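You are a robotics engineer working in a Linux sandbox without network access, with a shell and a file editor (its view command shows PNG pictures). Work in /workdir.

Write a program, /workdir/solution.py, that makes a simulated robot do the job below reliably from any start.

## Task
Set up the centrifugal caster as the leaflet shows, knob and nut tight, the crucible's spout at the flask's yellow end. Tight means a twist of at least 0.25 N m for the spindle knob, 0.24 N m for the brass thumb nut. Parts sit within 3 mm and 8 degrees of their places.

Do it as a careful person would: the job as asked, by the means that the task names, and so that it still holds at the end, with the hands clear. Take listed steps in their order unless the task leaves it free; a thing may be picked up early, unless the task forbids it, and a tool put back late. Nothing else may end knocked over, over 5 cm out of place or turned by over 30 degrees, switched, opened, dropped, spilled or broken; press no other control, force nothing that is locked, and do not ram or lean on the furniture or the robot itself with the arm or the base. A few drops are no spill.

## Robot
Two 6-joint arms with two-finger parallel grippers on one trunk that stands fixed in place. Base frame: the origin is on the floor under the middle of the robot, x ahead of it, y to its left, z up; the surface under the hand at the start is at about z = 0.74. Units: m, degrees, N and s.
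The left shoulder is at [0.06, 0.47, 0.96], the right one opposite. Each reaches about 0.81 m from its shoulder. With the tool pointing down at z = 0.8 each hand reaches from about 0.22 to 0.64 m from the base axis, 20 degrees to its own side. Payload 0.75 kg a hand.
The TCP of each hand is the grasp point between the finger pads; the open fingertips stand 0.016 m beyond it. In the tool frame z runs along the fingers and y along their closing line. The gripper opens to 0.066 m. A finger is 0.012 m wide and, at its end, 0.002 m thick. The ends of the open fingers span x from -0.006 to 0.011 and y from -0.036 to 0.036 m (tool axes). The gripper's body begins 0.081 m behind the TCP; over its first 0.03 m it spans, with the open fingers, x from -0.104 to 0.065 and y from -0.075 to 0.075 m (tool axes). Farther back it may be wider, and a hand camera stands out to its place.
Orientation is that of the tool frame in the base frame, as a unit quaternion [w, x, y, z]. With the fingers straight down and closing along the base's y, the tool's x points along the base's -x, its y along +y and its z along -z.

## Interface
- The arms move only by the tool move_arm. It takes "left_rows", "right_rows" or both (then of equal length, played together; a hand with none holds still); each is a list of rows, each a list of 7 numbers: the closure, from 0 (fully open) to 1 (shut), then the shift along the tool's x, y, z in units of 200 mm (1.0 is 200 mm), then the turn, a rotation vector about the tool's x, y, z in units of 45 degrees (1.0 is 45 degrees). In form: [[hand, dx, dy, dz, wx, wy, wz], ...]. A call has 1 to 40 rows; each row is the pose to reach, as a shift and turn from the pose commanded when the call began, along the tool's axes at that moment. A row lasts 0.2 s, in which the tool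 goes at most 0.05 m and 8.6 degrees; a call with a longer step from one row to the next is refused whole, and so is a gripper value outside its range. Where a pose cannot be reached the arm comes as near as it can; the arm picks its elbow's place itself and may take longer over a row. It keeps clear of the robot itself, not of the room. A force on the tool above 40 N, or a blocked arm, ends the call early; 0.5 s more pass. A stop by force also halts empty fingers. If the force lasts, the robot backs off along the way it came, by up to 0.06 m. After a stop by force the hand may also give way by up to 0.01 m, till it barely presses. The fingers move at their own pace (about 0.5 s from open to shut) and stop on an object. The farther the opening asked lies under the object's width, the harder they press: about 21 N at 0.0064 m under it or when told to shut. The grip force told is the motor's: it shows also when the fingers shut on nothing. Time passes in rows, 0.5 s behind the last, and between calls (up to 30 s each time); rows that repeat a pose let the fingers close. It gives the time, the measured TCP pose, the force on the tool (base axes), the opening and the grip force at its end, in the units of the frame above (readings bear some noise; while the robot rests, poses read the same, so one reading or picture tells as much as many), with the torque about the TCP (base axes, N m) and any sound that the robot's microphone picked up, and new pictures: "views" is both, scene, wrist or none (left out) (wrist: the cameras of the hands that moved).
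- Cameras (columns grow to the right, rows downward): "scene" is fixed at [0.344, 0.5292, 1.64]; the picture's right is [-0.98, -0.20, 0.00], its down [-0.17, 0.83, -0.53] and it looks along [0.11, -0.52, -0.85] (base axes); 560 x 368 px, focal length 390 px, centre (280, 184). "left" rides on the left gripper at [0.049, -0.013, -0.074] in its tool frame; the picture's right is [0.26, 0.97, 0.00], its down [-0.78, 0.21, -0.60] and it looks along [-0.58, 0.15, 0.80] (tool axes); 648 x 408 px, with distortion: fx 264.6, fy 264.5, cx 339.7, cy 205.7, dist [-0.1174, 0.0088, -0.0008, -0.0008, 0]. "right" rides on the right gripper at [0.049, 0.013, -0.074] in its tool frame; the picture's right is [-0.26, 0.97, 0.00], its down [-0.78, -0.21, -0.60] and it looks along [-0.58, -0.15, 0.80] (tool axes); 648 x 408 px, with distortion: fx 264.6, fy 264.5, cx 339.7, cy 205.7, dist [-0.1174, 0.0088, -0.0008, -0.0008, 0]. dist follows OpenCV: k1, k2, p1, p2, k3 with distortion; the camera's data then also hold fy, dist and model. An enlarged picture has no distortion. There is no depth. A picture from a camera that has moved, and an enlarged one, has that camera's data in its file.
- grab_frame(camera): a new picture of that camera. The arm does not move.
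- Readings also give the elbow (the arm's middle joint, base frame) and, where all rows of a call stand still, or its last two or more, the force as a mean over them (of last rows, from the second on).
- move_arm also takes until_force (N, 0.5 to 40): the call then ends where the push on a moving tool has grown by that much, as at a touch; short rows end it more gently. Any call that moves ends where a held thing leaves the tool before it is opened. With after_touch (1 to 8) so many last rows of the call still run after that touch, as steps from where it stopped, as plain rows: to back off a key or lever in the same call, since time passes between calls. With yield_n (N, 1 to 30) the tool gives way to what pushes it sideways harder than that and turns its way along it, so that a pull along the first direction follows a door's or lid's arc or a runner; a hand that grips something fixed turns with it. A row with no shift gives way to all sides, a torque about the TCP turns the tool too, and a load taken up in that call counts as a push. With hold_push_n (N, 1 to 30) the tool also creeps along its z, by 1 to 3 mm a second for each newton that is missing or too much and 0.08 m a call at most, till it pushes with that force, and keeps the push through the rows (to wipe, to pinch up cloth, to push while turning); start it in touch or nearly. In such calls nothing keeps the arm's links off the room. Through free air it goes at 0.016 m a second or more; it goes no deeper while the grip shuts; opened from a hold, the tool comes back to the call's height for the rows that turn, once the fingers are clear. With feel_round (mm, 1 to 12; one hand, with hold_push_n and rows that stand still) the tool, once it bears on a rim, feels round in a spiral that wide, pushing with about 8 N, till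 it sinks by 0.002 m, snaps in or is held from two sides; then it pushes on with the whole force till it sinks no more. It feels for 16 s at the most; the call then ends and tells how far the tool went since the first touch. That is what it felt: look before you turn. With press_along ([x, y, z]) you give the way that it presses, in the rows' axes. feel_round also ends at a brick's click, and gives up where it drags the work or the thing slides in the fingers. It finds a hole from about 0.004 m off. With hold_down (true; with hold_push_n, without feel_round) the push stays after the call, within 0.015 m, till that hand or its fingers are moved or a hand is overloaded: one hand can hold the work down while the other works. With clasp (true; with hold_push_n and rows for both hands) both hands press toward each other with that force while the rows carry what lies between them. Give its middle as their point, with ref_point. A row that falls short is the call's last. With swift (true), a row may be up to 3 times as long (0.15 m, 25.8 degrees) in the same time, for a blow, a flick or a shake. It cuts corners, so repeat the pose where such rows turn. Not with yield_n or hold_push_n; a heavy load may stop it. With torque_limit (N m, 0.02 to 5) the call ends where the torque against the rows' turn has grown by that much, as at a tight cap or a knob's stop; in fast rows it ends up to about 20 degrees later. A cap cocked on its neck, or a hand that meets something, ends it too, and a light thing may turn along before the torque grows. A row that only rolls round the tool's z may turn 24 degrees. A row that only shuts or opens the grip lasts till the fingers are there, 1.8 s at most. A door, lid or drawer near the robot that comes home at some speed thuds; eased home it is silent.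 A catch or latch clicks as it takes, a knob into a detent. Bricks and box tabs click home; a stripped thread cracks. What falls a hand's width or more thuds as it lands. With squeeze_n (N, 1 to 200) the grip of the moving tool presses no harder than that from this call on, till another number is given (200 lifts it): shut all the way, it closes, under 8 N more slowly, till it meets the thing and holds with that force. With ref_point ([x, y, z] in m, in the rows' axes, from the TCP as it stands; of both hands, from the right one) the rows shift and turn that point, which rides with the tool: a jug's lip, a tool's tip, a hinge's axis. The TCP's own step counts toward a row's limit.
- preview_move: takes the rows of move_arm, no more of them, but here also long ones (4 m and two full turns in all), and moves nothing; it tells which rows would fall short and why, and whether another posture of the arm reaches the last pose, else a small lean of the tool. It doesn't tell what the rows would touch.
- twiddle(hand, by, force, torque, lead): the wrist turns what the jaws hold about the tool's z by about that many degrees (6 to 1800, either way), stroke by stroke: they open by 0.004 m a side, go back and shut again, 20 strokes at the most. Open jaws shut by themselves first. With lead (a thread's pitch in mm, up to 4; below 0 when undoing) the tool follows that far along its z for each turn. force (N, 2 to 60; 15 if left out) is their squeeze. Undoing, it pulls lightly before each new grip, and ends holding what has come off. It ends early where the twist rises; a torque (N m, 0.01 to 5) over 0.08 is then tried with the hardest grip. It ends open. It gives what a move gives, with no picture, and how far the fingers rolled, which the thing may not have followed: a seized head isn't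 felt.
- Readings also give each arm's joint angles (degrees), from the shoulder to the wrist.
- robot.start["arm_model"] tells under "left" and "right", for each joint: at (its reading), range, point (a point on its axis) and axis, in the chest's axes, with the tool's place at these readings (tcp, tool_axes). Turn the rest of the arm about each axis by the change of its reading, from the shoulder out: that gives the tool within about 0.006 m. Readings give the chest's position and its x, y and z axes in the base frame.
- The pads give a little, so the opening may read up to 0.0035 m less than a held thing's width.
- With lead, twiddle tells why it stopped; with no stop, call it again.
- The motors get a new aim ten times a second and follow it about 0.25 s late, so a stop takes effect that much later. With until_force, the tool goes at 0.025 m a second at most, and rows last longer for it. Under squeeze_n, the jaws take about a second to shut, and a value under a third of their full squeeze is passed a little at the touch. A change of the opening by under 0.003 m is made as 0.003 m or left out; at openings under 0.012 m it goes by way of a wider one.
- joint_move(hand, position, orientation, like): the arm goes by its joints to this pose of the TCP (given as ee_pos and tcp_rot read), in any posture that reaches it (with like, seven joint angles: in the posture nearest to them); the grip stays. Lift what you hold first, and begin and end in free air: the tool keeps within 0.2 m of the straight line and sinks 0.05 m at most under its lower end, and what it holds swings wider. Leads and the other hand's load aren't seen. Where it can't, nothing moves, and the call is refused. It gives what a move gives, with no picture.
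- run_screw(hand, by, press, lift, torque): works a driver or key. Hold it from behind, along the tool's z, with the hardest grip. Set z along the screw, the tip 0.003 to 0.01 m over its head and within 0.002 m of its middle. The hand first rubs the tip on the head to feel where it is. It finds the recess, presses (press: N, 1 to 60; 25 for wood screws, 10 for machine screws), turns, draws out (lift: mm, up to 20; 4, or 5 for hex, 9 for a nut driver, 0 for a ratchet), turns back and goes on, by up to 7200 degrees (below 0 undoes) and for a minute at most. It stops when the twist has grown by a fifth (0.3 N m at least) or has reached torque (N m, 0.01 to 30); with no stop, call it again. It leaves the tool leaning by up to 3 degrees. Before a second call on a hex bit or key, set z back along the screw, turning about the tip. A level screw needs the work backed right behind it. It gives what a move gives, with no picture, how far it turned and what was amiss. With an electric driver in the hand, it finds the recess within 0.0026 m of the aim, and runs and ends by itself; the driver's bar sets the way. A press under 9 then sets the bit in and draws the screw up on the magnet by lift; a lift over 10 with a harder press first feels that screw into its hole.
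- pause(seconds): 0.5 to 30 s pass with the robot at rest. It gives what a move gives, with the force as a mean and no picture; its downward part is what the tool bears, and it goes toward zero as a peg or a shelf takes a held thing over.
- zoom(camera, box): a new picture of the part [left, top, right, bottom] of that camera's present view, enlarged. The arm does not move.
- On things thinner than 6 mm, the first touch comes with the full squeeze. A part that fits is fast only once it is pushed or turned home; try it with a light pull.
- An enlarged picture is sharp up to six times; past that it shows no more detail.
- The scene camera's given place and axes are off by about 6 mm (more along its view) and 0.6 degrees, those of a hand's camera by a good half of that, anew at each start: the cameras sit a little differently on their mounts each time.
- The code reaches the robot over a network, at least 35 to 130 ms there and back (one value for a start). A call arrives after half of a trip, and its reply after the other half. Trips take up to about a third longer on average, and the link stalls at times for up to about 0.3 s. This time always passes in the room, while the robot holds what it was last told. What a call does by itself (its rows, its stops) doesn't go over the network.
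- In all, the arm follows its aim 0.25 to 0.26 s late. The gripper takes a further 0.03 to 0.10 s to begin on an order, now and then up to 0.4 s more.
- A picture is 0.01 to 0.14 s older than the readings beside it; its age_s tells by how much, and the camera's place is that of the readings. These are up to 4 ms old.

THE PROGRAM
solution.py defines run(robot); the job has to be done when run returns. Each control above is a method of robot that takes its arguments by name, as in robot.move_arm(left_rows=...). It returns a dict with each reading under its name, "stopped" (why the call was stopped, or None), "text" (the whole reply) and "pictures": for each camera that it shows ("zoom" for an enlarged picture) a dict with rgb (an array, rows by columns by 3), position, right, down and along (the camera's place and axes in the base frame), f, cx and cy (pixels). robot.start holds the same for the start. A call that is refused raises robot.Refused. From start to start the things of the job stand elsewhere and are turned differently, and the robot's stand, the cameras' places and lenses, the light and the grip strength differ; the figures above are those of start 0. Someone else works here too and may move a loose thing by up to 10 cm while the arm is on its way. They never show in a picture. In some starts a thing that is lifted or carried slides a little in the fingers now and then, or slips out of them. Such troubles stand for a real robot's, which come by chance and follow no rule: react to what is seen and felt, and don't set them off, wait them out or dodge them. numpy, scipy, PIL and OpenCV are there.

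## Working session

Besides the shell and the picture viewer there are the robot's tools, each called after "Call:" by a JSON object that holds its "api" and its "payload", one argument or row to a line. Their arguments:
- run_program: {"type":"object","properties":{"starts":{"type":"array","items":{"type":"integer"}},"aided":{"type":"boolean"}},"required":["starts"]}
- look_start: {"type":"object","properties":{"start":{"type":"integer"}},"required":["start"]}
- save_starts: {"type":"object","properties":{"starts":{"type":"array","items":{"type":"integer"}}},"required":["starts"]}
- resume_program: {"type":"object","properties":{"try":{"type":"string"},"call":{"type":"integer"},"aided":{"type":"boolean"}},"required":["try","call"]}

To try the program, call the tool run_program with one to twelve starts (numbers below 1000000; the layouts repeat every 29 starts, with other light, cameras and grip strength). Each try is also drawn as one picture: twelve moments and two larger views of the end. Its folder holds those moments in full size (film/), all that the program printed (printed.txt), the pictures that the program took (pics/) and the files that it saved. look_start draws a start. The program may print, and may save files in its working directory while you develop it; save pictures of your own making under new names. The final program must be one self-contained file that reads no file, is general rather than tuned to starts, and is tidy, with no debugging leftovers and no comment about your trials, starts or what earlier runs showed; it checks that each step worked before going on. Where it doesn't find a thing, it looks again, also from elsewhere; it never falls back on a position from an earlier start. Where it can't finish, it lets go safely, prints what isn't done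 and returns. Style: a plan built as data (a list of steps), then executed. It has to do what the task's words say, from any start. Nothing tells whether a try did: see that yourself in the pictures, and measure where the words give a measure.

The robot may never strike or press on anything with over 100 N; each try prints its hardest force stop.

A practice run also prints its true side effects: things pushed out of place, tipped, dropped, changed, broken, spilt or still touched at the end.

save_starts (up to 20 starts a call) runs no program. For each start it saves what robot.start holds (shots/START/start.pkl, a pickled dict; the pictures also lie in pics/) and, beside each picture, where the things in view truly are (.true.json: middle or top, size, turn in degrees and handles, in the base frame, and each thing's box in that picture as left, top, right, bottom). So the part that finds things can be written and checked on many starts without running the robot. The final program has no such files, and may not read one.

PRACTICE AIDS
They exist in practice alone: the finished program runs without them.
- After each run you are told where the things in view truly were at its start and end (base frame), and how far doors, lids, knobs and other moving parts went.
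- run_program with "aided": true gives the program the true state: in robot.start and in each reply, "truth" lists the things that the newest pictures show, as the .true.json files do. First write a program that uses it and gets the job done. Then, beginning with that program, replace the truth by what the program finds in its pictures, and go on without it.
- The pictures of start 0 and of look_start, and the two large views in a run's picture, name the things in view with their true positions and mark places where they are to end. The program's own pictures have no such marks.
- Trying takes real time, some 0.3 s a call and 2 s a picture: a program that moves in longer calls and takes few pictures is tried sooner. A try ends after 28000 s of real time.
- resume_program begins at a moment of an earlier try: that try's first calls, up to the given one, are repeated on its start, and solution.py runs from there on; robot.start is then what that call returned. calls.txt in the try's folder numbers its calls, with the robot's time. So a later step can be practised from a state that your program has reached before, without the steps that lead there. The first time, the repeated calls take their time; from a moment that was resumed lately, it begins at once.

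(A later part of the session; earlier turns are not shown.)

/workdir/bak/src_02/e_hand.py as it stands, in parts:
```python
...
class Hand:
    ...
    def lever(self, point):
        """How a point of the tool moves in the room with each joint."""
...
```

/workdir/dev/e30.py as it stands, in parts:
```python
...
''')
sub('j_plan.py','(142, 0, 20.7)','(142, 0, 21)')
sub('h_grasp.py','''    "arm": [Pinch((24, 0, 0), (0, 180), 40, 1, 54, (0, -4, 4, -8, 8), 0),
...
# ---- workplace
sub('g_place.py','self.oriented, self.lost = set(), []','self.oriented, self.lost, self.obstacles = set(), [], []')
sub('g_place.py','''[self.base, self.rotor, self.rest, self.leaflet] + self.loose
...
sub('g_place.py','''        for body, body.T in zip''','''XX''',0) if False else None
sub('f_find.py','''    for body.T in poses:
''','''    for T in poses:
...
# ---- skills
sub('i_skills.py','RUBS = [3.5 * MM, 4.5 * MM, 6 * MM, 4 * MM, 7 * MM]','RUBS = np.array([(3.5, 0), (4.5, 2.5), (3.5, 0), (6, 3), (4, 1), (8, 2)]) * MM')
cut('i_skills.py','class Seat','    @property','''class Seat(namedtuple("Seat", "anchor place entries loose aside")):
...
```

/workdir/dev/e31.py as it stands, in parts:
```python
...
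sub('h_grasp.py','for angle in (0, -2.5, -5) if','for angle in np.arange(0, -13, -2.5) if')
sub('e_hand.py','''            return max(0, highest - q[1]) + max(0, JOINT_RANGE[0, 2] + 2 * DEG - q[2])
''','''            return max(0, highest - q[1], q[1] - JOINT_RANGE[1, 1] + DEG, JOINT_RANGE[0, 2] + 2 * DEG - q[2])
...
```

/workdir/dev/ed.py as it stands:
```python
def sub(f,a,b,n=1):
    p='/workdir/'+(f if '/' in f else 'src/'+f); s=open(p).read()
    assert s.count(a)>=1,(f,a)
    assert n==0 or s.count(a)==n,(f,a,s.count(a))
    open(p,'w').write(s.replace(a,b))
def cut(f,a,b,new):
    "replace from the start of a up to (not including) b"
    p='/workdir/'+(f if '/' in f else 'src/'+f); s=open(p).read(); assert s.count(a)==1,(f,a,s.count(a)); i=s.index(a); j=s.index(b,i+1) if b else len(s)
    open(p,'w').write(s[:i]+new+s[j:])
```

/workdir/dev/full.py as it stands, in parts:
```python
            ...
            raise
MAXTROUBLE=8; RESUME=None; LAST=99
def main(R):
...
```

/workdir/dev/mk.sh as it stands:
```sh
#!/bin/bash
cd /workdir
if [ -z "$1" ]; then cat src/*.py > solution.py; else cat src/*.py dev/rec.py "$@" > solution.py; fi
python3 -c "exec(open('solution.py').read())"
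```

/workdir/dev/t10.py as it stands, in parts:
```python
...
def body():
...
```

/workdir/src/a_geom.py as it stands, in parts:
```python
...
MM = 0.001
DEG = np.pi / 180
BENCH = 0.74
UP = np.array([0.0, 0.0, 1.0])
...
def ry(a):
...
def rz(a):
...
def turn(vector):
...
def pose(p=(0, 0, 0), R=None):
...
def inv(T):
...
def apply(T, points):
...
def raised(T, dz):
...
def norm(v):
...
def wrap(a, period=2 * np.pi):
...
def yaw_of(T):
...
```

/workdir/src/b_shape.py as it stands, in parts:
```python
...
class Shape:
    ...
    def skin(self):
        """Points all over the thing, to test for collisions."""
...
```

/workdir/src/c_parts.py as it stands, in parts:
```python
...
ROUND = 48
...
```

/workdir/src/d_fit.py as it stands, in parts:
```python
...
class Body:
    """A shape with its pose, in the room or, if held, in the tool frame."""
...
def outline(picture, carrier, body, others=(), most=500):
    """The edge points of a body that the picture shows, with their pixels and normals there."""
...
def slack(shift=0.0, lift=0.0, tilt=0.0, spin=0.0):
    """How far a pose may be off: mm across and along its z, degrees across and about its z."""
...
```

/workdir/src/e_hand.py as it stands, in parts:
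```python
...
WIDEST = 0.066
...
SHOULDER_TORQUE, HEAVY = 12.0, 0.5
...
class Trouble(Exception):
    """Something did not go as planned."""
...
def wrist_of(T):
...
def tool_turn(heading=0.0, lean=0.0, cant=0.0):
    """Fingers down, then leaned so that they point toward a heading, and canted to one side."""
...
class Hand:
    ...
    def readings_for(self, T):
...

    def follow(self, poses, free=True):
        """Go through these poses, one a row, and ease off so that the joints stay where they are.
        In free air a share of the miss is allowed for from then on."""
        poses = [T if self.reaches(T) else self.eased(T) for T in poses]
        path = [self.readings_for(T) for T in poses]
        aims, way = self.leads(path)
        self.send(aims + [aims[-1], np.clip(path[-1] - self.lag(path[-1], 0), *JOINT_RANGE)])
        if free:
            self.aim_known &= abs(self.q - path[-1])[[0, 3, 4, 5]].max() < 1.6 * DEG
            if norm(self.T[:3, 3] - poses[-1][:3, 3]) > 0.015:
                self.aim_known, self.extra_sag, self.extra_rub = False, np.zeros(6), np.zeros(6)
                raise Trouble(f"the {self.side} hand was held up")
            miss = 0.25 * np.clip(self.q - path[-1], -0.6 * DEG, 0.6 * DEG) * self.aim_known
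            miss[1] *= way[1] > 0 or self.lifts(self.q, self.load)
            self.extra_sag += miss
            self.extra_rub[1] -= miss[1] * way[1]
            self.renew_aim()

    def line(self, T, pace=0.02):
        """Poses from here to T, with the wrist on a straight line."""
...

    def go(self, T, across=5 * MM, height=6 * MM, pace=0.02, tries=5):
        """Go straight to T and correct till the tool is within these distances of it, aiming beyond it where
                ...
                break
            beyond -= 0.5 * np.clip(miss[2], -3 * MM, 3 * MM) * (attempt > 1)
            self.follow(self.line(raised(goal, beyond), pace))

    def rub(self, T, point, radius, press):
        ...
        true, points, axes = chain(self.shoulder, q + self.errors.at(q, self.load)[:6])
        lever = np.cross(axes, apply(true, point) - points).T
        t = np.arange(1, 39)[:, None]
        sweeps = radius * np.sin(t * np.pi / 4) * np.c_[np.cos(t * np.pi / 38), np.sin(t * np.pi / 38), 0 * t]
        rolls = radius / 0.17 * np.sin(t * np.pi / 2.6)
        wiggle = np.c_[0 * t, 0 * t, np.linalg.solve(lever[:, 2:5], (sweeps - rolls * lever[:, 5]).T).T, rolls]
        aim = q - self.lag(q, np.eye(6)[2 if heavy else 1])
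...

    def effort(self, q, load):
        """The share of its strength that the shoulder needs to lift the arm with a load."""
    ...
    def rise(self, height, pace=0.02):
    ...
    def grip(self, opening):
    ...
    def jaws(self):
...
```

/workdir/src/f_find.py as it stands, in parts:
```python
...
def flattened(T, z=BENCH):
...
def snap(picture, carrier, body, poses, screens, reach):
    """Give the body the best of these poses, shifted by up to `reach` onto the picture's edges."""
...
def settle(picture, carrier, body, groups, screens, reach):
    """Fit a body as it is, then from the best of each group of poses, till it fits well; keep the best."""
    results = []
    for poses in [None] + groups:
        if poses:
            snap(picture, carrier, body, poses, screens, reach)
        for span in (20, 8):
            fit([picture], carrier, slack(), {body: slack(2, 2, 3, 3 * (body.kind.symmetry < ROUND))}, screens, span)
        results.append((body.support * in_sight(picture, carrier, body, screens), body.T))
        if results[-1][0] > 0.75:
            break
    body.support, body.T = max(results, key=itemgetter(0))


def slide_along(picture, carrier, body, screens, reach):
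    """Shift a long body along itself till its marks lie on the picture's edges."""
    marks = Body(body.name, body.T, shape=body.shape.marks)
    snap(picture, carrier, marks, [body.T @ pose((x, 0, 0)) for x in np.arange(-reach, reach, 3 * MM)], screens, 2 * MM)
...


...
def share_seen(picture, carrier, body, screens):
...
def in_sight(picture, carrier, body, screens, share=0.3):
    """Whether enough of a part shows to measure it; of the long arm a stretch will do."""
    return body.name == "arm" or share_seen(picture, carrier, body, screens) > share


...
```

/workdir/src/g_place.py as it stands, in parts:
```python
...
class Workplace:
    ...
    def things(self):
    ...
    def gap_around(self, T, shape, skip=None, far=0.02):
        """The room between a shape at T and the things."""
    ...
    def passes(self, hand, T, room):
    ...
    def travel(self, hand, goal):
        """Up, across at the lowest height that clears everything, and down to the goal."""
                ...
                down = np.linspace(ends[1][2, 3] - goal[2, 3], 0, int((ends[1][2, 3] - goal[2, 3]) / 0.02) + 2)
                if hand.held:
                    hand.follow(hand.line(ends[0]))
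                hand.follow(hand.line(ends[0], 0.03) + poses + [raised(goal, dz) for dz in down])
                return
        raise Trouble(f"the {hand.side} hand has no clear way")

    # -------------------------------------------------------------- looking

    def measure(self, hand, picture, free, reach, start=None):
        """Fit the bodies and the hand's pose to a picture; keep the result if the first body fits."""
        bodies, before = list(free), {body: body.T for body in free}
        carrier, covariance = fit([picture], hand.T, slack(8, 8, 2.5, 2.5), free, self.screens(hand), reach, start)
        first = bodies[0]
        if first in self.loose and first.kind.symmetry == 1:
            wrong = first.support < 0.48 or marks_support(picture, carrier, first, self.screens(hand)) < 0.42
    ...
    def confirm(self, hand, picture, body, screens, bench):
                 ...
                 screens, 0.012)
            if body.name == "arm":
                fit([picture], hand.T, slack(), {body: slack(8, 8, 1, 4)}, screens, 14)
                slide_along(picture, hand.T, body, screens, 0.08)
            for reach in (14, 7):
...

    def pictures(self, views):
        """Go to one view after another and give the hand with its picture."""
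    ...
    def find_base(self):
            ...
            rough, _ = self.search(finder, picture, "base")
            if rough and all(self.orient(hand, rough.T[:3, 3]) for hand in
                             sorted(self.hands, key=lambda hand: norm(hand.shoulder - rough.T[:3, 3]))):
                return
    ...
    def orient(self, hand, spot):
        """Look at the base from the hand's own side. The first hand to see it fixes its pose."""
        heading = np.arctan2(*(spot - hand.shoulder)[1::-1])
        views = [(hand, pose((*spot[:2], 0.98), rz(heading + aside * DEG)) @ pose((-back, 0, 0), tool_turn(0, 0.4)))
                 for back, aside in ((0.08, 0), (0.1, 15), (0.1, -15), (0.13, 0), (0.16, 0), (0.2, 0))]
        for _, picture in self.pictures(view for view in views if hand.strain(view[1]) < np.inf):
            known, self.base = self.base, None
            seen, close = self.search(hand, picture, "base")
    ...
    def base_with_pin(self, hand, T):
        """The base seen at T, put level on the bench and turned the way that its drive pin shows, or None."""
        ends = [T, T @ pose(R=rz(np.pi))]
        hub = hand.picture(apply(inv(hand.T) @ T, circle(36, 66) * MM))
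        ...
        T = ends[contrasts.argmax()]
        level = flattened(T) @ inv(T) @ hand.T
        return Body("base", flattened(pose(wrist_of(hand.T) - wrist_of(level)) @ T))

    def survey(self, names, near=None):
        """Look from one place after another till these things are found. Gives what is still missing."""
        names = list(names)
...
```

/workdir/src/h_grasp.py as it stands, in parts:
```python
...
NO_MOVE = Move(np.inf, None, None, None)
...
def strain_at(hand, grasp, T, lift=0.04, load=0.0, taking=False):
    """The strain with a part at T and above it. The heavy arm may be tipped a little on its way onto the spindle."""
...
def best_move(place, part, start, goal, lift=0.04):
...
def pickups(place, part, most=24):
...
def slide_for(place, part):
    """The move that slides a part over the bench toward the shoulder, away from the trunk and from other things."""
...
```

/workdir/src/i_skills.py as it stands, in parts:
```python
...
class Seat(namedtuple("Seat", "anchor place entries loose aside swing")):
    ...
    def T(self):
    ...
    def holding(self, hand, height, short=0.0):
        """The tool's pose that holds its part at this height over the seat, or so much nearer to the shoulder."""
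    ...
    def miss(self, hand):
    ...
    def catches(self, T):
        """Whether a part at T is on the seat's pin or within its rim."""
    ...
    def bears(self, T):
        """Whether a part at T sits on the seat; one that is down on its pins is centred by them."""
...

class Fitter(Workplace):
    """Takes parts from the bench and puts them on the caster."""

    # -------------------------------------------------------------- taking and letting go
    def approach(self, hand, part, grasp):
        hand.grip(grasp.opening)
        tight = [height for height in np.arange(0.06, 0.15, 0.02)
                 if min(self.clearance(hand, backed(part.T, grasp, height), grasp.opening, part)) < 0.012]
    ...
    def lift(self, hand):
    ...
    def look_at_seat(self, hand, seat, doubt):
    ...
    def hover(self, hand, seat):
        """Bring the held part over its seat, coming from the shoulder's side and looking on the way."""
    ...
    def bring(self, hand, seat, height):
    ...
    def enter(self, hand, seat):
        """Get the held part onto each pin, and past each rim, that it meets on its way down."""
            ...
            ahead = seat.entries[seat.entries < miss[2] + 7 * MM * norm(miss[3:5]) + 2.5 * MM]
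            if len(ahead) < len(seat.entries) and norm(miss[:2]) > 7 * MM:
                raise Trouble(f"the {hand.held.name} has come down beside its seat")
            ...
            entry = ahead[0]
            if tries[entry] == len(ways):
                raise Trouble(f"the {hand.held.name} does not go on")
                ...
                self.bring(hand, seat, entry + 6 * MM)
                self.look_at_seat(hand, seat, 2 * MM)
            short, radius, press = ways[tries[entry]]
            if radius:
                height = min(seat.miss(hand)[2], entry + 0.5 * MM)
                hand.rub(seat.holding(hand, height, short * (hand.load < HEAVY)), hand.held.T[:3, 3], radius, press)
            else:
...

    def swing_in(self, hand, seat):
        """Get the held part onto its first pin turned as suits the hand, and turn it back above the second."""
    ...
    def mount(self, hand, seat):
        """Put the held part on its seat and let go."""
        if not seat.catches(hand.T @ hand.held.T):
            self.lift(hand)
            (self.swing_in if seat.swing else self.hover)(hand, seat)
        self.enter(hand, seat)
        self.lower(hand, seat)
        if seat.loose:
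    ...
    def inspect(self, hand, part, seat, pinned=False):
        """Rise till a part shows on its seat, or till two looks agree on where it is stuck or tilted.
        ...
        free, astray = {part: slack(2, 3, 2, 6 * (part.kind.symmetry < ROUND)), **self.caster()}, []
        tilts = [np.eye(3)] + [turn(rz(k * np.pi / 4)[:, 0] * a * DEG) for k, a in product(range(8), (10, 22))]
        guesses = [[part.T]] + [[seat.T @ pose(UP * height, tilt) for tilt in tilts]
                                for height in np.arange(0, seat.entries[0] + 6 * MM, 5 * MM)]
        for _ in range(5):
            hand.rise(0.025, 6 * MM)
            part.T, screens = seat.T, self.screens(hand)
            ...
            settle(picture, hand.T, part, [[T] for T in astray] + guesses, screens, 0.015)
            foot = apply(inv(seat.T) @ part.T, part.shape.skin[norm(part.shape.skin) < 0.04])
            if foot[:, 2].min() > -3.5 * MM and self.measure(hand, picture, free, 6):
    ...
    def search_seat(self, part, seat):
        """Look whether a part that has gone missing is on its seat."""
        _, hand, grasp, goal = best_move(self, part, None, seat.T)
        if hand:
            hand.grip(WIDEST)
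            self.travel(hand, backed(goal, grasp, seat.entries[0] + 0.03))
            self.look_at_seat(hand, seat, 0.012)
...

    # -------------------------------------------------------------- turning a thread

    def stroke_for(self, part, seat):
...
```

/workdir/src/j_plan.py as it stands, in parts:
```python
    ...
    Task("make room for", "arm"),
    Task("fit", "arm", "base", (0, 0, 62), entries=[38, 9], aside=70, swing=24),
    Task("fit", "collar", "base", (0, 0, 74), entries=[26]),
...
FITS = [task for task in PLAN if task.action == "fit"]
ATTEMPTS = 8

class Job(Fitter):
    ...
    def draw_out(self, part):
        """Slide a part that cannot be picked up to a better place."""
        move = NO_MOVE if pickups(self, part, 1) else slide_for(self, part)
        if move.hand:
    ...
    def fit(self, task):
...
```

```bash
cd /workdir && cat src/a_geom.py src/c_parts.py && cat dev/rec.py dev/drop.py dev/sum.sh dev/l.sh
```

```text
from collections import Counter, namedtuple
from contextlib import contextmanager, suppress
from functools import cached_property, lru_cache
from heapq import heappop, heappush
from itertools import dropwhile, islice, product
from operator import itemgetter

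import cv2
import numpy as np
from scipy.spatial import ConvexHull, KDTree
from scipy.spatial.transform import Rotation

MM = 0.001
DEG = np.pi / 180
BENCH = 0.74
UP = np.array([0.0, 0.0, 1.0])


# ------------------------------------------------------------------ poses

def rx(a):
    c, s = np.cos(a), np.sin(a)
    return np.array([[1, 0, 0], [0, c, -s], [0, s, c]])


def ry(a):
    c, s = np.cos(a), np.sin(a)
    return np.array([[c, 0, s], [0, 1, 0], [-s, 0, c]])


def rz(a):
    c, s = np.cos(a), np.sin(a)
    return np.array([[c, -s, 0], [s, c, 0], [0, 0, 1]])


def turn(vector):
    return cv2.Rodrigues(np.asarray(vector, float))[0]


def rotvec(R):
    return Rotation.from_matrix(R).as_rotvec()


def pose(p=(0, 0, 0), R=None):
    T = np.eye(4)
    T[:3, 3] = p
    if R is not None:
        T[:3, :3] = R
    return T


def inv(T):
    return pose(-T[:3, :3].T @ T[:3, 3], T[:3, :3].T)


def apply(T, points):
    return np.asarray(points) @ T[:3, :3].T + T[:3, 3]


def step(x):
    """The pose of a shift and a rotation vector."""
    return pose(x[:3], turn(x[3:]))


def between(A, B):
    """The shift and the rotation vector that lead from A to B, in A's axes."""
    D = inv(A) @ B
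    return np.r_[D[:3, 3], rotvec(D[:3, :3])]


def raised(T, dz):
    return pose(UP * dz) @ T


def norm(v):
    return np.linalg.norm(v, axis=-1)


def unit(v):
    return v / np.maximum(norm(v), 1e-12)[..., None]


def wrap(a, period=2 * np.pi):
    return (a + period / 2) % period - period / 2


def yaw_of(T):
    return np.arctan2(T[1, 0], T[0, 0])


def tilt_of(T):
    return np.arccos(np.clip(T[2, 2], -1, 1))


# ------------------------------------------------------------------ the caster's parts and the gripper

def add_pin(shape, x, y, r, z0, z1):
    return shape.lathe([(r, z0), (r, z1 - 1.3), (r - 1, z1)], x, y, 16)


def base_shape():
    s = Shape(3)
    s.loft([oblong(e - 79.7, 79.7 - e, e - 69.7, 69.7 - e, z, 3 - 0.9 * e) for e, z in
            ((2.5, 0), (0.75, 0.75), (0, 2.5), (0, 7.5), (0.75, 9.25), (2.5, 10))], soft=range(6))
    s.lathe([(61.8, 10), (60.5, 42.2), (59.7, 44.8), (48, 49.7)], soft=(1, 2, 3))
    s.spacing = 1.5
    s.lathe([(35.8, 49.7), (35.8, 61.7)], sides=32, soft=(0,))
    s.spacing = 1
    s.lathe([(5.5, 62), (5.5, 69), (5, 70.5)], sides=16, soft=(1, 2))
    for x, y, z in oblong(-67.2, 67.2, -57.3, 57.3, 11):
        s.mark(circle(3.8, z, x, y, 16))
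    return add_pin(add_pin(s, 0, 0, 4.7, 69, 100), 24, 0, 3, 62, 71)


def arm_shape():
    s = Shape(3).box(-150, 182, -20, 20, 0, 12).box(177, 182, -20, 20, 12, 66)
    s.spacing = 1
    s.mark(circle(6.2, 12)).mark(circle(3.5, 12, 24, 0, 24))
    for x, y in ((52, 0), (84, 0), (142, 11), (142, -11)):
        add_pin(s, x, y, 3, 12, 19)
    return add_pin(s, -120, 0, 4, 12, 64.5)


def disc_shape(r, top, hole, sides=48, boss=0):
    s = Shape().lathe([(r, boss), (r, top)], sides=sides).mark(circle(hole, top))
    return s.lathe([(r / 2, 0), (r / 2, boss)], drawn=False) if boss else s


def carriage_shape():
    s = Shape().box(-31.8, 31.8, -24.8, 24.8, 0.3, 15.8)
    s.solids = []
    s.box(-31.8, 31.8, -24.8, 24.8, 0, 8, drawn=False)
    for a in (-1, 1):
        s.box(*sorted((a * 27.5, a * 31.8)), -24.8, 24.8, 0, 15.8, drawn=False)
        s.box(-31.8, 31.8, *sorted((a * 20.5, a * 24.8)), 0, 15.8, drawn=False)
        s.mark(circle(3.6, 8.2, a * 16, 0, 20))
    return s.mark(oblong(-27.5, 27.5, -20.5, 20.5, 15.8)).mark(oblong(-27.2, 27.2, -20.2, 20.2, 8.2))


def cradle_shape():
    s = Shape().box(-20, 20, -9.6, 9.6, 0, 8, drawn=False)
    for a in (-1, 1):
        s.loft([[(x, a * y, z) for y, z in ((9.6, 0), (28, 0), (28, 24.3), (26, 24.3), (9.6, 8))]
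                for x in (-20, 20)], crease=20)
        s.mark(circle(3.8, 8, 0, a * 11, 20))
        s.line((a * 20, -9.6, 8), (a * 20, 9.6, 8), UP, (a, 0, 0))
        s.line((a * 20, -9.6, 0), (a * 20, 9.6, 0), -UP, (a, 0, 0))
    seam = np.isclose(abs(s.edges[:, 1]), 9.6 * MM) & (s.edges[:, 2] < 7.99 * MM)
    s.edges = s.edges[~seam]
    return s


def crucible_shape():
    s = Shape().loft([oblong(e - 25.7, 26.9 - e, e - 19.2, 19.2 - e, z, 11.2 - e / 2) for e, z in
                      ((2.2, 1), (0, 5), (0, 34), (1.8, 36))], soft=range(4))
    s.mark(oblong(-20.3, 21.5, -13.1, 13.1, 36.1, 6)).mark(circle(3.6, 41, 0, 26.1, 16)[:, [2, 0, 1]], (1, 0, 0))
    return s.loft([circle(r, x, 0, 26.1, 24)[:, [2, 0, 1]] for r, x in ((8.1, 26), (8.1, 39), (6, 41))], soft=range(3))


def flask_shape():
    def ring(r, x):
        return circle(r, x, 0, 25, 48)[:, [2, 0, 1]]

    s = Shape().loft([ring(25, -29.8), ring(25, 29.8)])
    for x in (-27.7, -20.5):
        for a, b in zip(ring(25.1, x), np.roll(ring(25.1, x), -1, 0)):
            outward = unit((a + b) / 2 - (x, 0, 25))
            s.line(a, b, outward, outward)
    return s.mark(ring(23.5, -29.8), (-1, 0, 0)).mark(ring(23.5, 29.8), (1, 0, 0))


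@lru_cache(None)
def jaws_shape(gap):
    s = Shape()
    for a in (-1, 1):
        def at(x, y, z):
            return x, a * (gap / 2 + y), z

        s.loft([[at(x0, y0, z), at(x1, y0, z), at(x1, y1, z), at(x0, y1, z)] for x0, x1, y0, y1, z in
                ((-1.3, 8.7, 0, 1.4, 14.9), (-19, 17.9, 4.9, 23.7, -34))])
        for x in (-9.1, 8.4):
            s.line(at(2, 1.75, -2.4), at(x, 4.9, -34), (0, -a, 0), (0, -a, 0))
        s.loft([[at(x0, 5, z), at(x1, 5, z), at(x2, 10, z), at(x2, y, z), at(x0, y, z)] for x0, x1, x2, y, z in
                ((-19, 18, 19, 24, -34), (-22, 22, 28, 40, -46), (-26, 25, 33, 40, -66))], drawn=False)
    return s


def gripper_shape():
    s = Shape(10).box(-28, 28, -75, 75, -111, -68).box(-30, 30, -30, 30, -200, -111)
    return s.box(-120, -28, -25, 25, -135, -78).box(28, 65, -27, 27, -100, -72)


# tint: log brightness, red over green and green over blue, against the bench.
# patch: middle, length and width of what has that tint, in mm. symmetry: like positions in a turn.
Kind = namedtuple("Kind", "shape tint patch symmetry mass")
GREEN, RED, YELLOW, BLUE = (-0.3, -0.21, 0.1), (-0.45, 0.7, 0.04), (0.0, 0.2, 0.85), (-0.55, -0.32, -0.35)
BLACK, GREY, WHITE = (-0.75, 0.0, -0.03), (-0.15, 0.0, -0.02), (0.4, 0.04, 0.05)
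ROUND = 48
KINDS = {
    "base": Kind(base_shape(), GREEN, (0, 0, 20, 160, 140), 1, 0.0),
    "arm": Kind(arm_shape(), GREEN, (16, 0, 10, 332, 42), 1, 0.55),
    "collar": Kind(disc_shape(16, 10, 5.5), GREY, (0, 0, 8, 30, 30), ROUND, 0.05),
    "knob": Kind(disc_shape(21, 20, 5.3, 8, 6), BLACK, (0, 0, 16, 38, 38), 8, 0.03),
    "large weight": Kind(disc_shape(26, 12, 4.6), RED, (0, 0, 10, 46, 46), ROUND, 0.2),
    "small weight": Kind(disc_shape(20, 12, 4.6), RED, (0, 0, 10, 36, 36), ROUND, 0.12),
    "nut": Kind(disc_shape(15.5, 14, 4.3, 12, 4), YELLOW, (0, 0, 12, 28, 28), 12, 0.05),
    "carriage": Kind(carriage_shape(), BLACK, (0, 0, 10, 64, 50), 2, 0.05),
    "cradle": Kind(cradle_shape(), BLUE, (0, 0, 14, 40, 56), 2, 0.05),
    "crucible": Kind(crucible_shape(), WHITE, (2, 0, 32, 54, 38), 1, 0.05),
    "flask": Kind(flask_shape(), YELLOW, (-24, 0, 45, 9, 44), 1, 0.2),
}
GRIPPER, FOREARM_SHAPE = gripper_shape(), Shape(20).box(-250, 25, -30, 30, -28, 28)
FLASK_REST = Shape(8).box(-35, 35, -36, 36, 0, 12)
LEAFLET = Shape(15).loft([[(-4, y, 0), (195, y, 0), (165, y, 275), (134, y, 275)] for y in (-222, 222)])



import pickle, sys, time, traceback, glob, os
np.set_printoptions(precision=4,suppress=True,linewidth=170)
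TKIND={'caster arm':'arm','spindle collar':'collar','large counterweight':'large weight','small counterweight':'small weight','crucible carriage':'carriage','crucible':'crucible','flask cradle':'cradle','plaster flask':'flask','spindle knob':'knob','brass thumb nut':'nut'}
class Rec:
    def __init__(s,robot):
        s.robot=robot; s.log=[('start',{},s.strip(robot.start))]; s.start=robot.start; s.Refused=robot.Refused; s.out=sys.stdout; sys.stdout=open('log.txt','w',buffering=1); s.truth={}; s.time=0; s.note(robot.start); s.npic=0; s.call0=0
    def strip(s,r):
        r=dict(r); r['pictures']={c:{k:v for k,v in p.items() if k!='rgb'} for c,p in r.get('pictures',{}).items()}; return r
    def note(s,r):
        s.time=r.get('time',s.time); s.last=r
    def __getattr__(s,n):
        def f(**k):
            r=getattr(s.robot,n)(**k); s.log.append((n,dict(k),s.strip(r))); s.note(r)
            if r.get('pictures'): s.npic+=1
            if 'out of reach' in r['text']: print('   STOPPED (not really) out of reach')
            if n=='joint_move': print(f'  {s.n} JUMP')
            if r.get('stopped'): print('   STOPPED',n,r['stopped'])
            for l in r['text'].split('\n'):
                if 'sound' in l or 'heard' in l: print('   SOUND',l)
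            return r
        return f
    @property
    def n(s): return len(s.log)-1+s.call0
    def tag(s,**k): s.log[-1][2].update(k)
    def save(s): pickle.dump(s.log,open('log.pkl','wb'))
    def tr(s,name): return ' '.join(f"[{t['centre']} y{t['yaw']} t{t['tilt']} z{t['foot_top_z']}]" for t in s.last.get('truth',[]) if TKIND.get(t['name'])==name)
def _ids():
    d={id(v):('g',k) for k,v in globals().items() if isinstance(v,type) and v.__module__==Rec.__module__ or k in ('Grasp','Move','Solid','Task')}
    d[id(R)]=('g','R')
    for k,v in KINDS.items(): d[id(v)]=('k',k); d[id(v.shape)]=('s',k)
    return d
def keep(P,label):
    d=_ids()
    class Pk(pickle.Pickler):
        def persistent_id(s,o): return d.get(id(o))
    Pk(open(f'state_{R.n}.pkl','wb')).dump(P); print(f'== {label}: call {R.n} t={R.time}')
def restore(run,call):
    class Up(pickle.Unpickler):
        def persistent_load(s,p): return globals()[p[1]] if p[0]=='g' else KINDS[p[1]] if p[0]=='k' else KINDS[p[1]].shape
    R.call0=call
    P=Up(open(f'/workdir/runs/{run}/state_{call}.pkl','rb')).load()
    for h in P.hands: h.__dict__.setdefault('offset_sums',0.1*np.eye(6,7))
    return P
def f1(v,s=1): return '('+' '.join(f'{x*s:.1f}' for x in v)+')'
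def dpose(A,B): return f1(B[:3,3]-A[:3,3],1e3)+f1(rotvec(B[:3,:3]@A[:3,:3].T),1/DEG)
def ft(h): return f"F{f1(h.reply[h.side+'_wrist_force'])} M{h.reply[h.side+'_ft_torque']} gap {h.gap*1e3:.1f}/{h.reply[h.side+'_gripper_force']}"
def _wrap(cls,name):
    def deco(g):
        old=getattr(cls,name); setattr(cls,name,lambda *a,**k:g(old,*a,**k))
    return deco
@_wrap(Hand,'follow')
def _(old,h,poses,*a,**k):
    try: return old(h,poses,*a,**k)
    finally: print(f'  {R.n} {h.side[0]} follow {len(poses)} to {f1(poses[-1][:3,3],1e3)} miss {dpose(poses[-1],h.T)} {ft(h)}')
@_wrap(Hand,'rub')
def _(old,h,T,point,r,p):
    a=apply(h.T,point)-apply(T,point); old(h,T,point,r,p); print(f'  {R.n} {h.side[0]} rub {r*1e3:.1f} {f1(a,1e3)}->{f1(apply(h.T,point)-apply(T,point),1e3)} tilt {tilt_of(h.T@h.held.T)/DEG:.1f} {ft(h)}')
@_wrap(Hand,'grip')
def _(old,h,o,*a,**k):
    n=R.n; old(h,o,*a,**k)
    if R.n>n: print(f'  {R.n} {h.side[0]} grip {o*1e3:.0f} {ft(h)}')
@_wrap(Workplace,'measure')
def _(old,P,h,pic,free,*a,**k):
    b=next(iter(free)); rel=inv(h.T)@b.T; T0=h.T; B0=b.T; ok=old(P,h,pic,free,*a,**k)
    R.log[-1][2].setdefault('fits',[]).append((h.T,h.mount,[(x.name,x.T,x.held) for x in list(free)+[h.held]*bool(h.held)],h.gap))
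    print(f'  {R.n} {h.side[0]} pic{R.npic} {b.name} ok={ok} sup {b.support:.2f}/{b.seen} tool moved rel. {dpose(T0,B0@inv(b.T)@h.T)}'); return ok
@_wrap(Workplace,'find_held')
def _(old,P,h,pic):
    b=h.held; T0=b.T
    try: old(P,h,pic)
    finally:
        R.log[-1][2].setdefault('fits',[]).append((h.T,h.mount,[(b.name,b.T,True)],h.gap))
        print(f'  {R.n} {h.side[0]} pic{R.npic} held {b.name} sup {b.support:.2f}/{b.seen} change {dpose(T0,b.T)} at {f1((h.T@b.T)[:3,3],1e3)} tilt {tilt_of(h.T@b.T)/DEG:.1f} true {R.tr(b.name)}')
def run(robot):
    global R
    R=Rec(robot)
    try: main(R)
    except Exception: traceback.print_exc(file=sys.stdout); print(traceback.format_exc().splitlines()[-1],file=R.out)
    finally: R.save()
MAXTROUBLE=25
_dropped=Counter(); _rng=np.random.default_rng(int(time.time()*1e3)%100000)
@_wrap(Hand,'follow')
def _(old,h,poses,free=True):
    if h.held and free and len(poses)>7 and _dropped[h.held.name]<1:
        _dropped[h.held.name]+=1
        if _rng.random()<PDROP.get(h.held.name,0.5):
            k=int(_rng.integers(2,min(13,len(poses)-1))); aims,_=h.leads([h.readings_for(T) for T in poses[:k+2]]); g=h.gap
            print(f'DROP {h.held.name} at row {k}/{len(poses)} {f1((poses[k-1]@h.held.T)[:3,3],1e3)}'); print(f'[{R.n}] DROP {h.held.name} z {(poses[k-1]@h.held.T)[2,3]-BENCH:.3f}',file=R.out)
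            with suppress(Trouble): h.send(aims,[0.0]*(k-1)+[min(WIDEST,g+0.008)]*3)
            h.grip(0.0); raise Trouble('dropped')
    return old(h,poses,free)
@_wrap(Job,'part_for')
def _(old,P,task):
    try: return old(P,task)
    except Trouble as e:
        if 'to be seen' in str(e): R.troubles+=20
        raise
PDROP={'flask':1,'crucible':1,'cradle':0.8,'carriage':0.8,'arm':0.4}
#!/bin/bash
grep -E "^(==|TAKE|[a-z])|INSPECT|STOPPED|SOUND" /workdir/runs/$1/log.txt | sed 's/ true \[\[.*//; s/the commanded pose is now the measured one//; s/(the readings are from after the stop)//' | cut -c1-${2:-150}
#!/bin/bash
/workdir/dev/lg.sh $1 $2 $3 400 | sed 's/M\[[^]]*\] //; s/pic[0-9]* //; s/-0\.0\b/0/g; s/\b0\.0\b/0/g; s/ok=True //; s/follow/f/; s/change //; s/sup //' | cut -c1-${4:-170}
```

```bash
cd /workdir && cat dev/t71.py && sed -n 1,175p src/d_fit.py | grep -n "def \|class " && ls -t /tmp/bash_jobs.*/ | head -3
```

```text
from lib import *
import sys
def held_seq(run,name):
    L=runlog(run)
    for c,(n,a,r) in enumerate(L):
        if 'fits' in r and r['fits'][0][2][0][0]==name and r['fits'][0][2][0][2]: yield c,r
for run in sys.argv[1:]:
    prev=None; print(run)
    for c,r in held_seq(run,'flask'):
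        T,mount,bs,gap=r['fits'][-1]; pic=Picture(load(r['file']),mount)
        B=[Body(*b) for b in bs]; scr=B+[Body('jaws',np.eye(4),True,jaws_shape(round(gap/MM,1)))]; f=[b for b in B if b.name=='flask'][0]; was=f.T
        if len(B)==1 or (T@f.T)[2,3]>0.84: prev=f.T; continue
        out=[]
        for spans in ((4,),(8,),(20,8)):
            f.T=prev
            for s in spans: fit([pic],T,slack(),{f:slack(2,2,3,3)},scr,s)
            out.append('%s %.2f %s'%(spans,f.support,((T@f.T)[:3,3]*1e3).round(1)))
        print(c,*out,[t['centre'] for t in r['truth'] if t['name']=='plaster flask'])
3:class Body:
6:    def __init__(self, name, T, held=False, shape=None):
12:    def load(self):
15:    def extent(self):
23:class Picture:
26:    def __init__(self, data, mount=None):
42:    def project(self, points):
45:    def shows(self, uv, border=3):
50:    def blurred(self, sigma):
55:    def edges_across(self, uv, normal, stride, count):
71:    def edge_maps(self, shrink):
83:def camera_pose(data):
88:def in_camera(picture, carrier, body):
92:def outline(picture, carrier, body, others=(), most=500):
110:def best_shift(picture, uv, normal, reach, shrink):
124:def fit(pictures, carrier, play, free, screens=(), reach=8.0, start=None):
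171:def slack(shift=0.0, lift=0.0, tilt=0.0, spin=0.0):
c8ac9aac47bb
6f4bb76e54e1
```

```bash
cd /workdir && cat > dev/e36.py <<'EOF'
from ed import *
# 1
cut('f_find.py','    results = []\n    for poses in [None] + groups:','\n\ndef slide_along','''    results = []
    for poses in [None] + groups:
        if poses:
            snap(picture, carrier, body, poses, screens, reach)
        for span in (20, 8) if poses else (8, 20, 8):
            fit([picture], carrier, slack(), {body: slack(2, 2, 3, 3 * (body.kind.symmetry < ROUND))}, screens, span)
            results.append((body.support * in_sight(picture, carrier, body, screens), body.T))
            if results[-1][0] > 0.85 and span < 20:
                break
        body.support, body.T = max(results, key=itemgetter(0))
        if body.support > 0.75:
            return
''')
sub('f_find.py','''    return body.name == "arm" or share_seen(picture, carrier, body, screens) > share''','''    if body.name == "arm":
        return len(outline(picture, carrier, body, screens)[0]) > 120
    return share_seen(picture, carrier, body, screens) > share''')
# 2
cut('g_place.py','        """The base seen at T, put level','        ends = [T, T @','''        """The base seen at T, put level and square on the bench and turned as its drive pin shows, or None."""
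''')
cut('g_place.py','        level = flattened(T) @ inv(T) @ hand.T','\n    def survey','''        skew = wrap(yaw_of(T), np.pi / 2)
        square = flattened(T) @ pose(R=rz(-skew * (abs(skew) < 10 * DEG)))
        return Body("base", flattened(pose(wrist_of(hand.T) - wrist_of(square @ inv(T) @ hand.T)) @ square))
''')
# 3, 4
cut('g_place.py','                if hand.held:\n                    hand.follow(hand.line(ends[0]))','\n    # -------------------------------------------------------------- looking','''                if hand.held:
                    hand.follow(hand.line(ends[0]))
                across = poses[1:] if hand.held else hand.line(ends[0], 0.03) + poses
                hand.follow(across + [raised(goal, dz) for dz in down])
                return
        raise Trouble(f"the {hand.side} hand has no clear way")

    def set_jaws(self, hand, opening):
        """Open or close the empty fingers, once they have risen clear of things."""
        for _ in range(3 if self.base and opening != hand.opening else 0):
            if self.gap_around(hand.T, hand.jaws().shape) < 0.012:
                hand.rise(0.02, 0.01)
        hand.grip(opening)
''')
sub('g_place.py','''            hand.grip(WIDEST)
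            self.travel(hand, view)''','''            self.set_jaws(hand, WIDEST)
            self.travel(hand, view)''')
sub('i_skills.py','''        hand.grip(grasp.opening)
        tight =''','''        self.set_jaws(hand, grasp.opening)
        tight =''')
sub('e_hand.py','''    def follow(self, poses, free=True):''','''    def paced(self, path):
        """These readings, with more between them where the shoulder lifts with most of its strength."""
        steps = []
        for last, q in zip([self.q] + path, path):
            stride = np.interp(self.effort(last, self.load), (0.7, 0.8, 0.9), (12, 3, 1)) * DEG
            steps += list(np.linspace(last, q, int(max(0, last[1] - q[1]) / stride) + 2)[1:])
        return steps

    def follow(self, poses, free=True):''')
sub('e_hand.py','''        path = [self.readings_for(T) for T in poses]
        aims, way''','''        path = self.paced([self.readings_for(T) for T in poses])
        aims, way''')
# 5
sub('e_hand.py','pace=0.02, tries=5):','pace=0.02, tries=7):')
sub('e_hand.py','''            beyond -= 0.5 * np.clip(miss[2], -3 * MM, 3 * MM) * (attempt > 1)
''','''            if attempt > 1:
                beyond -= 0.5 * np.clip(miss[2], -3 * MM, 3 * MM)
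                across, height = across + 0.3 * MM, height + 0.5 * MM
''')
# 6
sub('e_hand.py','''        lever = np.cross(axes, apply(true, point) - points).T
''','''        lever = np.c_[np.cross(axes, apply(true, point) - points), axes @ true[:3, 2]].T
''')
sub('e_hand.py','''np.linalg.solve(lever[:, 2:5], (sweeps - rolls * lever[:, 5]).T).T, rolls]''','''np.linalg.solve(lever[:, 2:], np.c_[sweeps, rolls].T).T]''')
EOF
cd dev && python3 e36.py && cd .. && dev/l.sh 035_start97 95 160 | head -90
```

```text
  95 r f 2 to (405.4 -104.5 762.1) miss (0 0.7 0.6)(0.1 -0.2 0.1) F(-1.4 -1.7 -0.3) gap 54.0/0.1
  96 r arm 0.94/411 (-0.1 -0.1 -0.4)(0 0 0)
  97 r f 2 to (405.5 -104.4 758.1) miss (-0.4 0.6 0)(0.2 0.2 0.1) F(-1.2 -2.6 -0.7) gap 54.0/0.1
  98 r grip 0 F(-1.8 -2.0 0.5) gap 39.8/24.7
  99 r f 3 to (405.1 -103.8 780.3) miss (0.3 1.3 -1.0)(0.2 0 0.4) F(-0.3 -0.8 -6.2) gap 39.8/24.8
  100 r held arm 0.89/434 (-0.1 0 0)(-0.3 -0.2 0) at (429.7 -106.1 761.1) tilt 0.4 true [[0.425, -0.099, 0.794] y173.0 t0 z[0.761, 0.828]]
  101 r f 5 to (405.3 -102.4 878.2) miss (0.8 1.7 0.2)(0.2 0 0.2) F(-0.9 -2.6 -5.9) gap 39.8/25.5
  102 r f 24 to (433.6 26.2 778.2) miss (1.4 -0.4 -0.5)(0.1 -0.3 0) F(-2.7 -3.8 -5.4) gap 39.8/25.0
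  103 r held arm 0.88/436 (0.1 -0.1 0)(0.4 0 -0.2) at (441.7 49.6 759.6) tilt 0.7 true [[0.443, 0.04, 0.792] y-103.0 t0 z[0.758, 0.825]]
  104 r f 6 to (433.6 26.3 756.2) miss (2.2 3.1 3.2)(0.7 -0.6 0.1) F(8.1 10.7 -1.7) gap 39.8/24.2
  105 r grip 50 F(1.9 2.9 -2.9) gap 49.8/0
  106 r f 4 to (436.7 28.6 789.3) miss (-0.2 0 -2.6)(0 0.1 -0.1) F(6.6 7.9 -0.6) gap 49.8/0.1
  107 r arm 0.89/351 (1.2 -0.8 -0.8)(-0.2 0.1 -0.5)
TAKE arm l cost 12.4 w40 lean 47 cant 8 slant 0 at (441.5 52.9 740.0) to (597.2 46.2 802.0)
  108 l grip 54 F(-0.9 -0.5 -1.3) gap 54.0/0.1
  109 r f 21 to (280.0 -420.0 1060.0) miss (-2.4 -0.8 0.7)(0 -0.4 0.1) F(-2.7 -0.8 -3.3) gap 49.8/0
  110 l f 31 to (435.3 34.9 821.1) miss (-0.6 -0.8 0.6)(0 0 0.1) F(0.3 0.3 -1.2) gap 54.0/0
  111 l arm 0.69/437 (-0.7 -8.6 1.5)(0.8 -0.1 -0.5)
  112 l f 4 to (436.8 45.1 785.0) miss (-2.0 -0.5 0.5)(0.2 0.2 -0.3) F(-4.3 3.0 0.4) gap 54.0/0.1
  113 l arm 0.97/458 (1.4 4.7 -1.0)(-0.9 0.4 0.2)
  114 l f 3 to (434.4 38.7 765.0) miss (0.6 -0.7 -0.2)(-0.1 0.1 0) F(5.2 -3.0 -2.0) gap 54.0/0
  115 l arm 0.97/457 (0.2 0 0.1)(-0.1 0 0)
  116 l f 2 to (434.1 38.6 761.0) miss (0 0 -0.4)(0 0.2 0.2) F(-2.5 1.6 1.3) gap 53.6/0.1
  117 l grip 0 F(1.8 -0.4 0.5) gap 40.6/24.7
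  118 l f 3 to (434.0 38.6 782.7) miss (-0.2 -0.4 -1.9)(-0.1 0.2 -0.1) F(-1.0 -0.7 -6.2) gap 40.2/25.2
  119 l held arm 0.91/447 (0.6 0.8 0.8)(-2.1 0 1.9) at (440.7 55.8 759.6) tilt 2.8 true [[0.443, 0.043, 0.792] y-103.0 t3 z[0.758, 0.827]]
  120 l f 1 to (433.9 38.2 801.3) miss (0.8 -0.6 -2.2)(0.1 0.1 -0.1) F(-2.7 0.9 -5.8) gap 40.2/24.5
  121 l f 11 to (542.0 68.2 891.8) miss (1.8 -0.9 2.1)(-0.2 -0.4 0.1) F(-0.8 -0.1 -5.3) gap 40.2/25.2
  122 l held arm 0.91/447 (0 0 0)(0 0 0) at (537.9 84.8 872.1) tilt 0.5 true [[0.551, 0.076, 0.905] y-66.0 t0 z[0.87, 0.939]]
  122 l base ok=False 0.00/0 (0 0 0)(0 0 0)
  123 l f 6 to (579.8 43.7 878.8) miss (1.8 0 0.8)(0 -0.4 0.3) F(4.6 -2.0 -5.1) gap 40.2/25.1
  124 l held arm 0.89/448 (0 0 0)(0 0 0) at (575.8 61.4 857.9) tilt 0.4 true [[0.59, 0.054, 0.891] y-66.0 t0 z[0.857, 0.925]]
  124 l base ok=False 0.97/29 (0 0 0)(0 0 0)
  125 l f 8 to (603.3 28.5 868.8) miss (1.1 -0.4 0.2)(0 -0.3 0.2) F(-0.7 0.5 -6.4) gap 40.2/25.0
  126 l held arm 0.92/448 (-0.1 0 0.1)(0 0 0) at (598.6 45.5 847.3) tilt 0.3 true [[0.613, 0.039, 0.881] y-66.0 t0 z[0.847, 0.915]]
  126 l base ok=False 0.92/13 (0 0 0)(0 0 0)
  127 l rub 3.5 (1.4 -0.7 6.8)->(3.0 0.4 -4.2) tilt 2.5 F(6.9 -3.4 -4.5) gap 39.8/25.3
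  128 l held arm 0.91/428 (-1.3 0.2 -2.2)(-2.5 7.4 2.1) at (599.6 47.0 838.6) tilt 7.1 true [[0.614, 0.036, 0.871] y-64.0 t7 z[0.822, 0.92]]
  128 l base ok=False 0.00/0 (0 0 0)(0 0 0)
  129 l f 4 to (603.7 30.4 867.5) miss (1.1 -0.3 2.8)(-0.3 -0.2 0) F(-1.4 0.5 -5.2) gap 39.8/25.3
  130 l held arm 0.91/427 (0.1 0 -0.3)(0.2 0.1 -0.1) at (598.2 45.9 848.6) tilt 1.1 true [[0.614, 0.038, 0.883] y-66.0 t1 z[0.848, 0.917]]
  130 l base ok=False 0.00/0 (0 0 0)(0 0 0)
   STOPPED move_arm stopped in row 33 (left hand): the held thing left the tool; 
fit the arm: the left arm stopped: stopped in row 33 (left hand): the held thing left the tool; 
  132 l grip 50 F(3.0 -1.1 -0.2) gap 49.6/0
== RECOVER: call 132 t=241.1
  133 l grip 62 F(2.2 -1.2 -0.5) gap 61.6/0
  134 l f 7 to (601.2 29.5 918.3) miss (0.4 -0.5 15.3)(-1.1 -1.1 0.1) F(-0.3 -0.2 -2.0) gap 61.6/0
  135 JUMP
  136 r grip 62 F(-1.1 2.1 0.1) gap 62.0/0
  137 l f 5 to (600.5 28.7 958.5) miss (-0.6 0.4 -1.8)(0 0.2 0) F(-1.6 0.3 -1.4) gap 61.6/0.1
  138 l base ok=False 0.00/0 (0 0 0)(0 0 0)
  139 l arm ok=False 0.39/323 (0 0 0)(0 0 0)
  140 l arm ok=False 0.43/344 (0 0 0)(0 0 0)
  141 l f 5 to (599.9 29.0 981.8) miss (-1.1 0.7 -2.3)(0.1 0.3 -0.1) F(-1.3 0.4 -1.4) gap 61.6/0
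  142 l base ok=False 0.00/0 (0 0 0)(0 0 0)
  143 l arm ok=False 0.36/256 (0 0 0)(0 0 0)
  144 l arm ok=False 0.43/69 (0 0 0)(0 0 0)
  145 l f 5 to (598.9 29.5 1004.3) miss (-1.6 0.1 -1.0)(0 0.2 -0.3) F(-3.5 0.8 -1.2) gap 61.6/0
  146 l base ok=False 0.00/0 (0 0 0)(0 0 0)
  147 l arm ok=False 0.37/182 (0 0 0)(0 0 0)
  149 l f 5 to (597.4 29.7 1028.2) miss (-1.6 0.3 0.1)(0 0.1 -0.2) F(-4.2 2.7 -2.2) gap 61.6/0.1
  150 l base ok=False 0.00/0 (0 0 0)(0 0 0)
  151 l arm ok=False 0.37/92 (0 0 0)(0 0 0)
  152 l arm ok=False 0.47/168 (0 0 0)(0 0 0)
  153 l f 5 to (595.9 30.3 1053.3) miss (-1.5 -0.1 -0.9)(0 0.3 -0.2) F(1.6 -0.4 -0.8) gap 61.6/0
  154 l base ok=False 0.00/0 (0 0 0)(0 0 0)
  155 l arm ok=False 0.45/55 (0 0 0)(0 0 0)
  156 l arm ok=False 0.50/12 (0 0 0)(0 0 0)
fit the arm: the arm does not show on its seat
== RECOVER: call 156 t=263.3
  157 l grip 66 F(-2.0 0.9 -1.9) gap 65.6/0
  158 r grip 66 F(-0.5 -0.3 -2.1) gap 66.0/0.1
  159 l f 26 to (470.0 150.0 1020.0) miss (-2.2 0.3 1.4)(0 0.3 -0.3) F(6.7 -5.6 4.1) gap 65.6/0
```

```bash
cd /workdir && cat > dev/e37.py <<'EOF'
from ed import *
sub('j_plan.py','entries=[38, 9]','entries=[38, 35, 9]')
sub('j_plan.py','ATTEMPTS = 8','ATTEMPTS = 10')
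sub('j_plan.py','''        move = NO_MOVE if pickups(self, part, 1) else slide_for(self, part)''','''        move = NO_MOVE if part.T[2, 3] > BENCH + 0.03 or pickups(self, part, 1) else slide_for(self, part)''')
sub('i_skills.py','''            if len(ahead) < len(seat.entries) and norm(miss[:2]) > 7 * MM:''','''            first = len(ahead) == len(seat.entries)
            if not first and norm(miss[:2]) > 7 * MM:''')
sub('i_skills.py','''            if tries[entry] == len(ways):''','''            if tries[entry] == len(ways) or tries[entry] > 1 and not first and norm(miss[3:5]) > 7 * DEG:''')
sub('i_skills.py','short * (hand.load < HEAVY)','short * first')
cut('i_skills.py','    def swing_in(self, hand, seat):','        self.look_at_seat(hand, seat, 2 * MM)\n        for angles','''    def easiest_swing(self, hand, seat):
        """How far the held part is best turned from its seat on the way onto its first pin."""
        def cost(angle):
            tool = seat.turned(angle).holding(hand, seat.entries[0] + 0.02)
            strain = strain_at(hand, hand.grasp, tool @ hand.held.T, 0.0, hand.load)
            return strain + 2 * abs(angle) if self.passes(hand, tool, 0.015) else np.inf

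        return seat.swing and min((seat.swing * k / 3 for k in (0, 1, -1, 2, -2, 3, -3)), key=cost)

    def swing_back(self, hand, seat, swing):
        """Get the held part down its first pin, turned as it is, and turn it back above the last."""
        turned, height = seat.turned(swing)._replace(entries=seat.entries[:-1]), seat.entries[-1] + 5 * MM
        self.enter(hand, turned)
        self.bring(hand, turned, height)
''')
cut('i_skills.py','        if not seat.catches(hand.T @ hand.held.T):\n            self.lift(hand)','        self.enter(hand, seat)\n        self.lower','''        swing = seat.miss(hand)[5]
        if not seat.catches(hand.T @ hand.held.T):
            self.lift(hand)
            swing = self.easiest_swing(hand, seat)
            self.hover(hand, seat.turned(swing))
        if seat.swing:
            self.swing_back(hand, seat, swing)
''')
sub('i_skills.py','''

class Fitter(Workplace):''','''
    def mishaps(self):
        """Groups of poses in which a part may be stuck over the seat: tilted, or swung round its first pin."""
        tilts = [np.eye(3)] + [turn(rz(k * np.pi / 4)[:, 0] * a * DEG) for k, a in product(range(8), (10, 22))]
        stuck = [[self.T @ pose(UP * height, tilt) for tilt in tilts]
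                 for height in np.arange(0, self.entries[0] + 6 * MM, 5 * MM)]
        swung = [[self.T @ pose(UP * height * MM, ry(tilt * DEG) @ rz(yaw * DEG)) for yaw in range(0, 360, 5)]
                 for height, tilt in ((5, -10), (0, 0), (9, 0)) if self.swing]
        return swung + stuck


class Fitter(Workplace):''')
cut('i_skills.py','        tilts = [np.eye(3)] + [turn(rz(k * np.pi / 4)[:, 0] * a * DEG) for k, a in product(range(8), (10, 22))]\n        guesses','        for _ in range(5):\n            hand.rise(0.025','''        guesses, foot = [[part.T]] + seat.mishaps(), part.shape.skin[norm(part.shape.skin) < 0.04]
''')
cut('i_skills.py','            foot = apply(inv(seat.T) @ part.T','                    return\n                astray','''            if apply(inv(seat.T) @ part.T, foot)[:, 2].min() > -3.5 * MM and self.measure(hand, picture, free, 6):
                if seat.bears(part.T) or any(norm(apply(part.T - T, foot)).mean() < 4 * MM for T in astray):
''')
cut('i_skills.py','        _, hand, grasp, goal = best_move(self, part, None, seat.T)','\n    # -------------------------------------------------------------- turning a thread','''        spot = seat.T[:3, 3]
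        for hand, _ in self.pictures(view for hand in self.hands_by(spot) for view in self.views_of(hand, spot)[:1]):
            self.look_at_seat(hand, seat, 0.012)
            self.lost.remove(part)
            self.loose.append(part)
            with suppress(Trouble):
                return self.inspect(hand, part, seat)
''')
sub('g_place.py','''    def pictures(self, views):''','''    def views_of(self, hand, spot):
        """The hand's places for a look at a spot from its own side."""
        heading = np.arctan2(*(spot - hand.shoulder)[1::-1])
        views = [pose((*spot[:2], 0.98), rz(heading + aside * DEG)) @ pose((-back, 0, 0), tool_turn(0, 0.4))
                 for back, aside in ((0.08, 0), (0.1, 15), (0.1, -15), (0.13, 0), (0.16, 0), (0.2, 0))]
        return [(hand, view) for view in views if hand.strain(view) < np.inf]

    def hands_by(self, spot):
        return sorted(self.hands, key=lambda hand: norm(hand.shoulder - spot))

    def pictures(self, views):''')
sub('g_place.py','''            if rough and all(self.orient(hand, rough.T[:3, 3]) for hand in
                             sorted(self.hands, key=lambda hand: norm(hand.shoulder - rough.T[:3, 3]))):''','''            if rough and all(self.orient(hand, rough.T[:3, 3]) for hand in self.hands_by(rough.T[:3, 3])):''')
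cut('g_place.py','''        heading = np.arctan2(*(spot - hand.shoulder)[1::-1])
        views = [(hand, pose''','            known, self.base = self.base, None','''        for _, picture in self.pictures(self.views_of(hand, spot)):
''')
sub('dev/full.py','MAXTROUBLE=8; RESUME=None; LAST=99',"MAXTROUBLE=16; RESUME=('035_start97',156,1); LAST=5")
EOF
cd dev && python3 e37.py && cd .. && dev/mk.sh dev/full.py && ls runs/035_start97/*.pkl && sed -n 150,160p runs/035_start97/calls.txt
```

```text
runs/035_start97/log.pkl
runs/035_start97/state_132.pkl
runs/035_start97/state_15.pkl
runs/035_start97/state_156.pkl
runs/035_start97/state_245.pkl
runs/035_start97/state_332.pkl
runs/035_start97/state_419.pkl
runs/035_start97/state_506.pkl
runs/035_start97/state_56.pkl
runs/035_start97/state_593.pkl
runs/035_start97/state_680.pkl
runs/035_start97/state_75.pkl
runs/035_start97/state_767.pkl
150 259.8 s zoom
151 260.0 s zoom
152 260.2 s zoom
153 263.3 s move_arm
154 263.4 s zoom
155 263.6 s zoom
156 263.8 s zoom
157 265.9 s move_arm
158 266.7 s move_arm
159 273.0 s move_arm
160 273.1 s grab_frame
```

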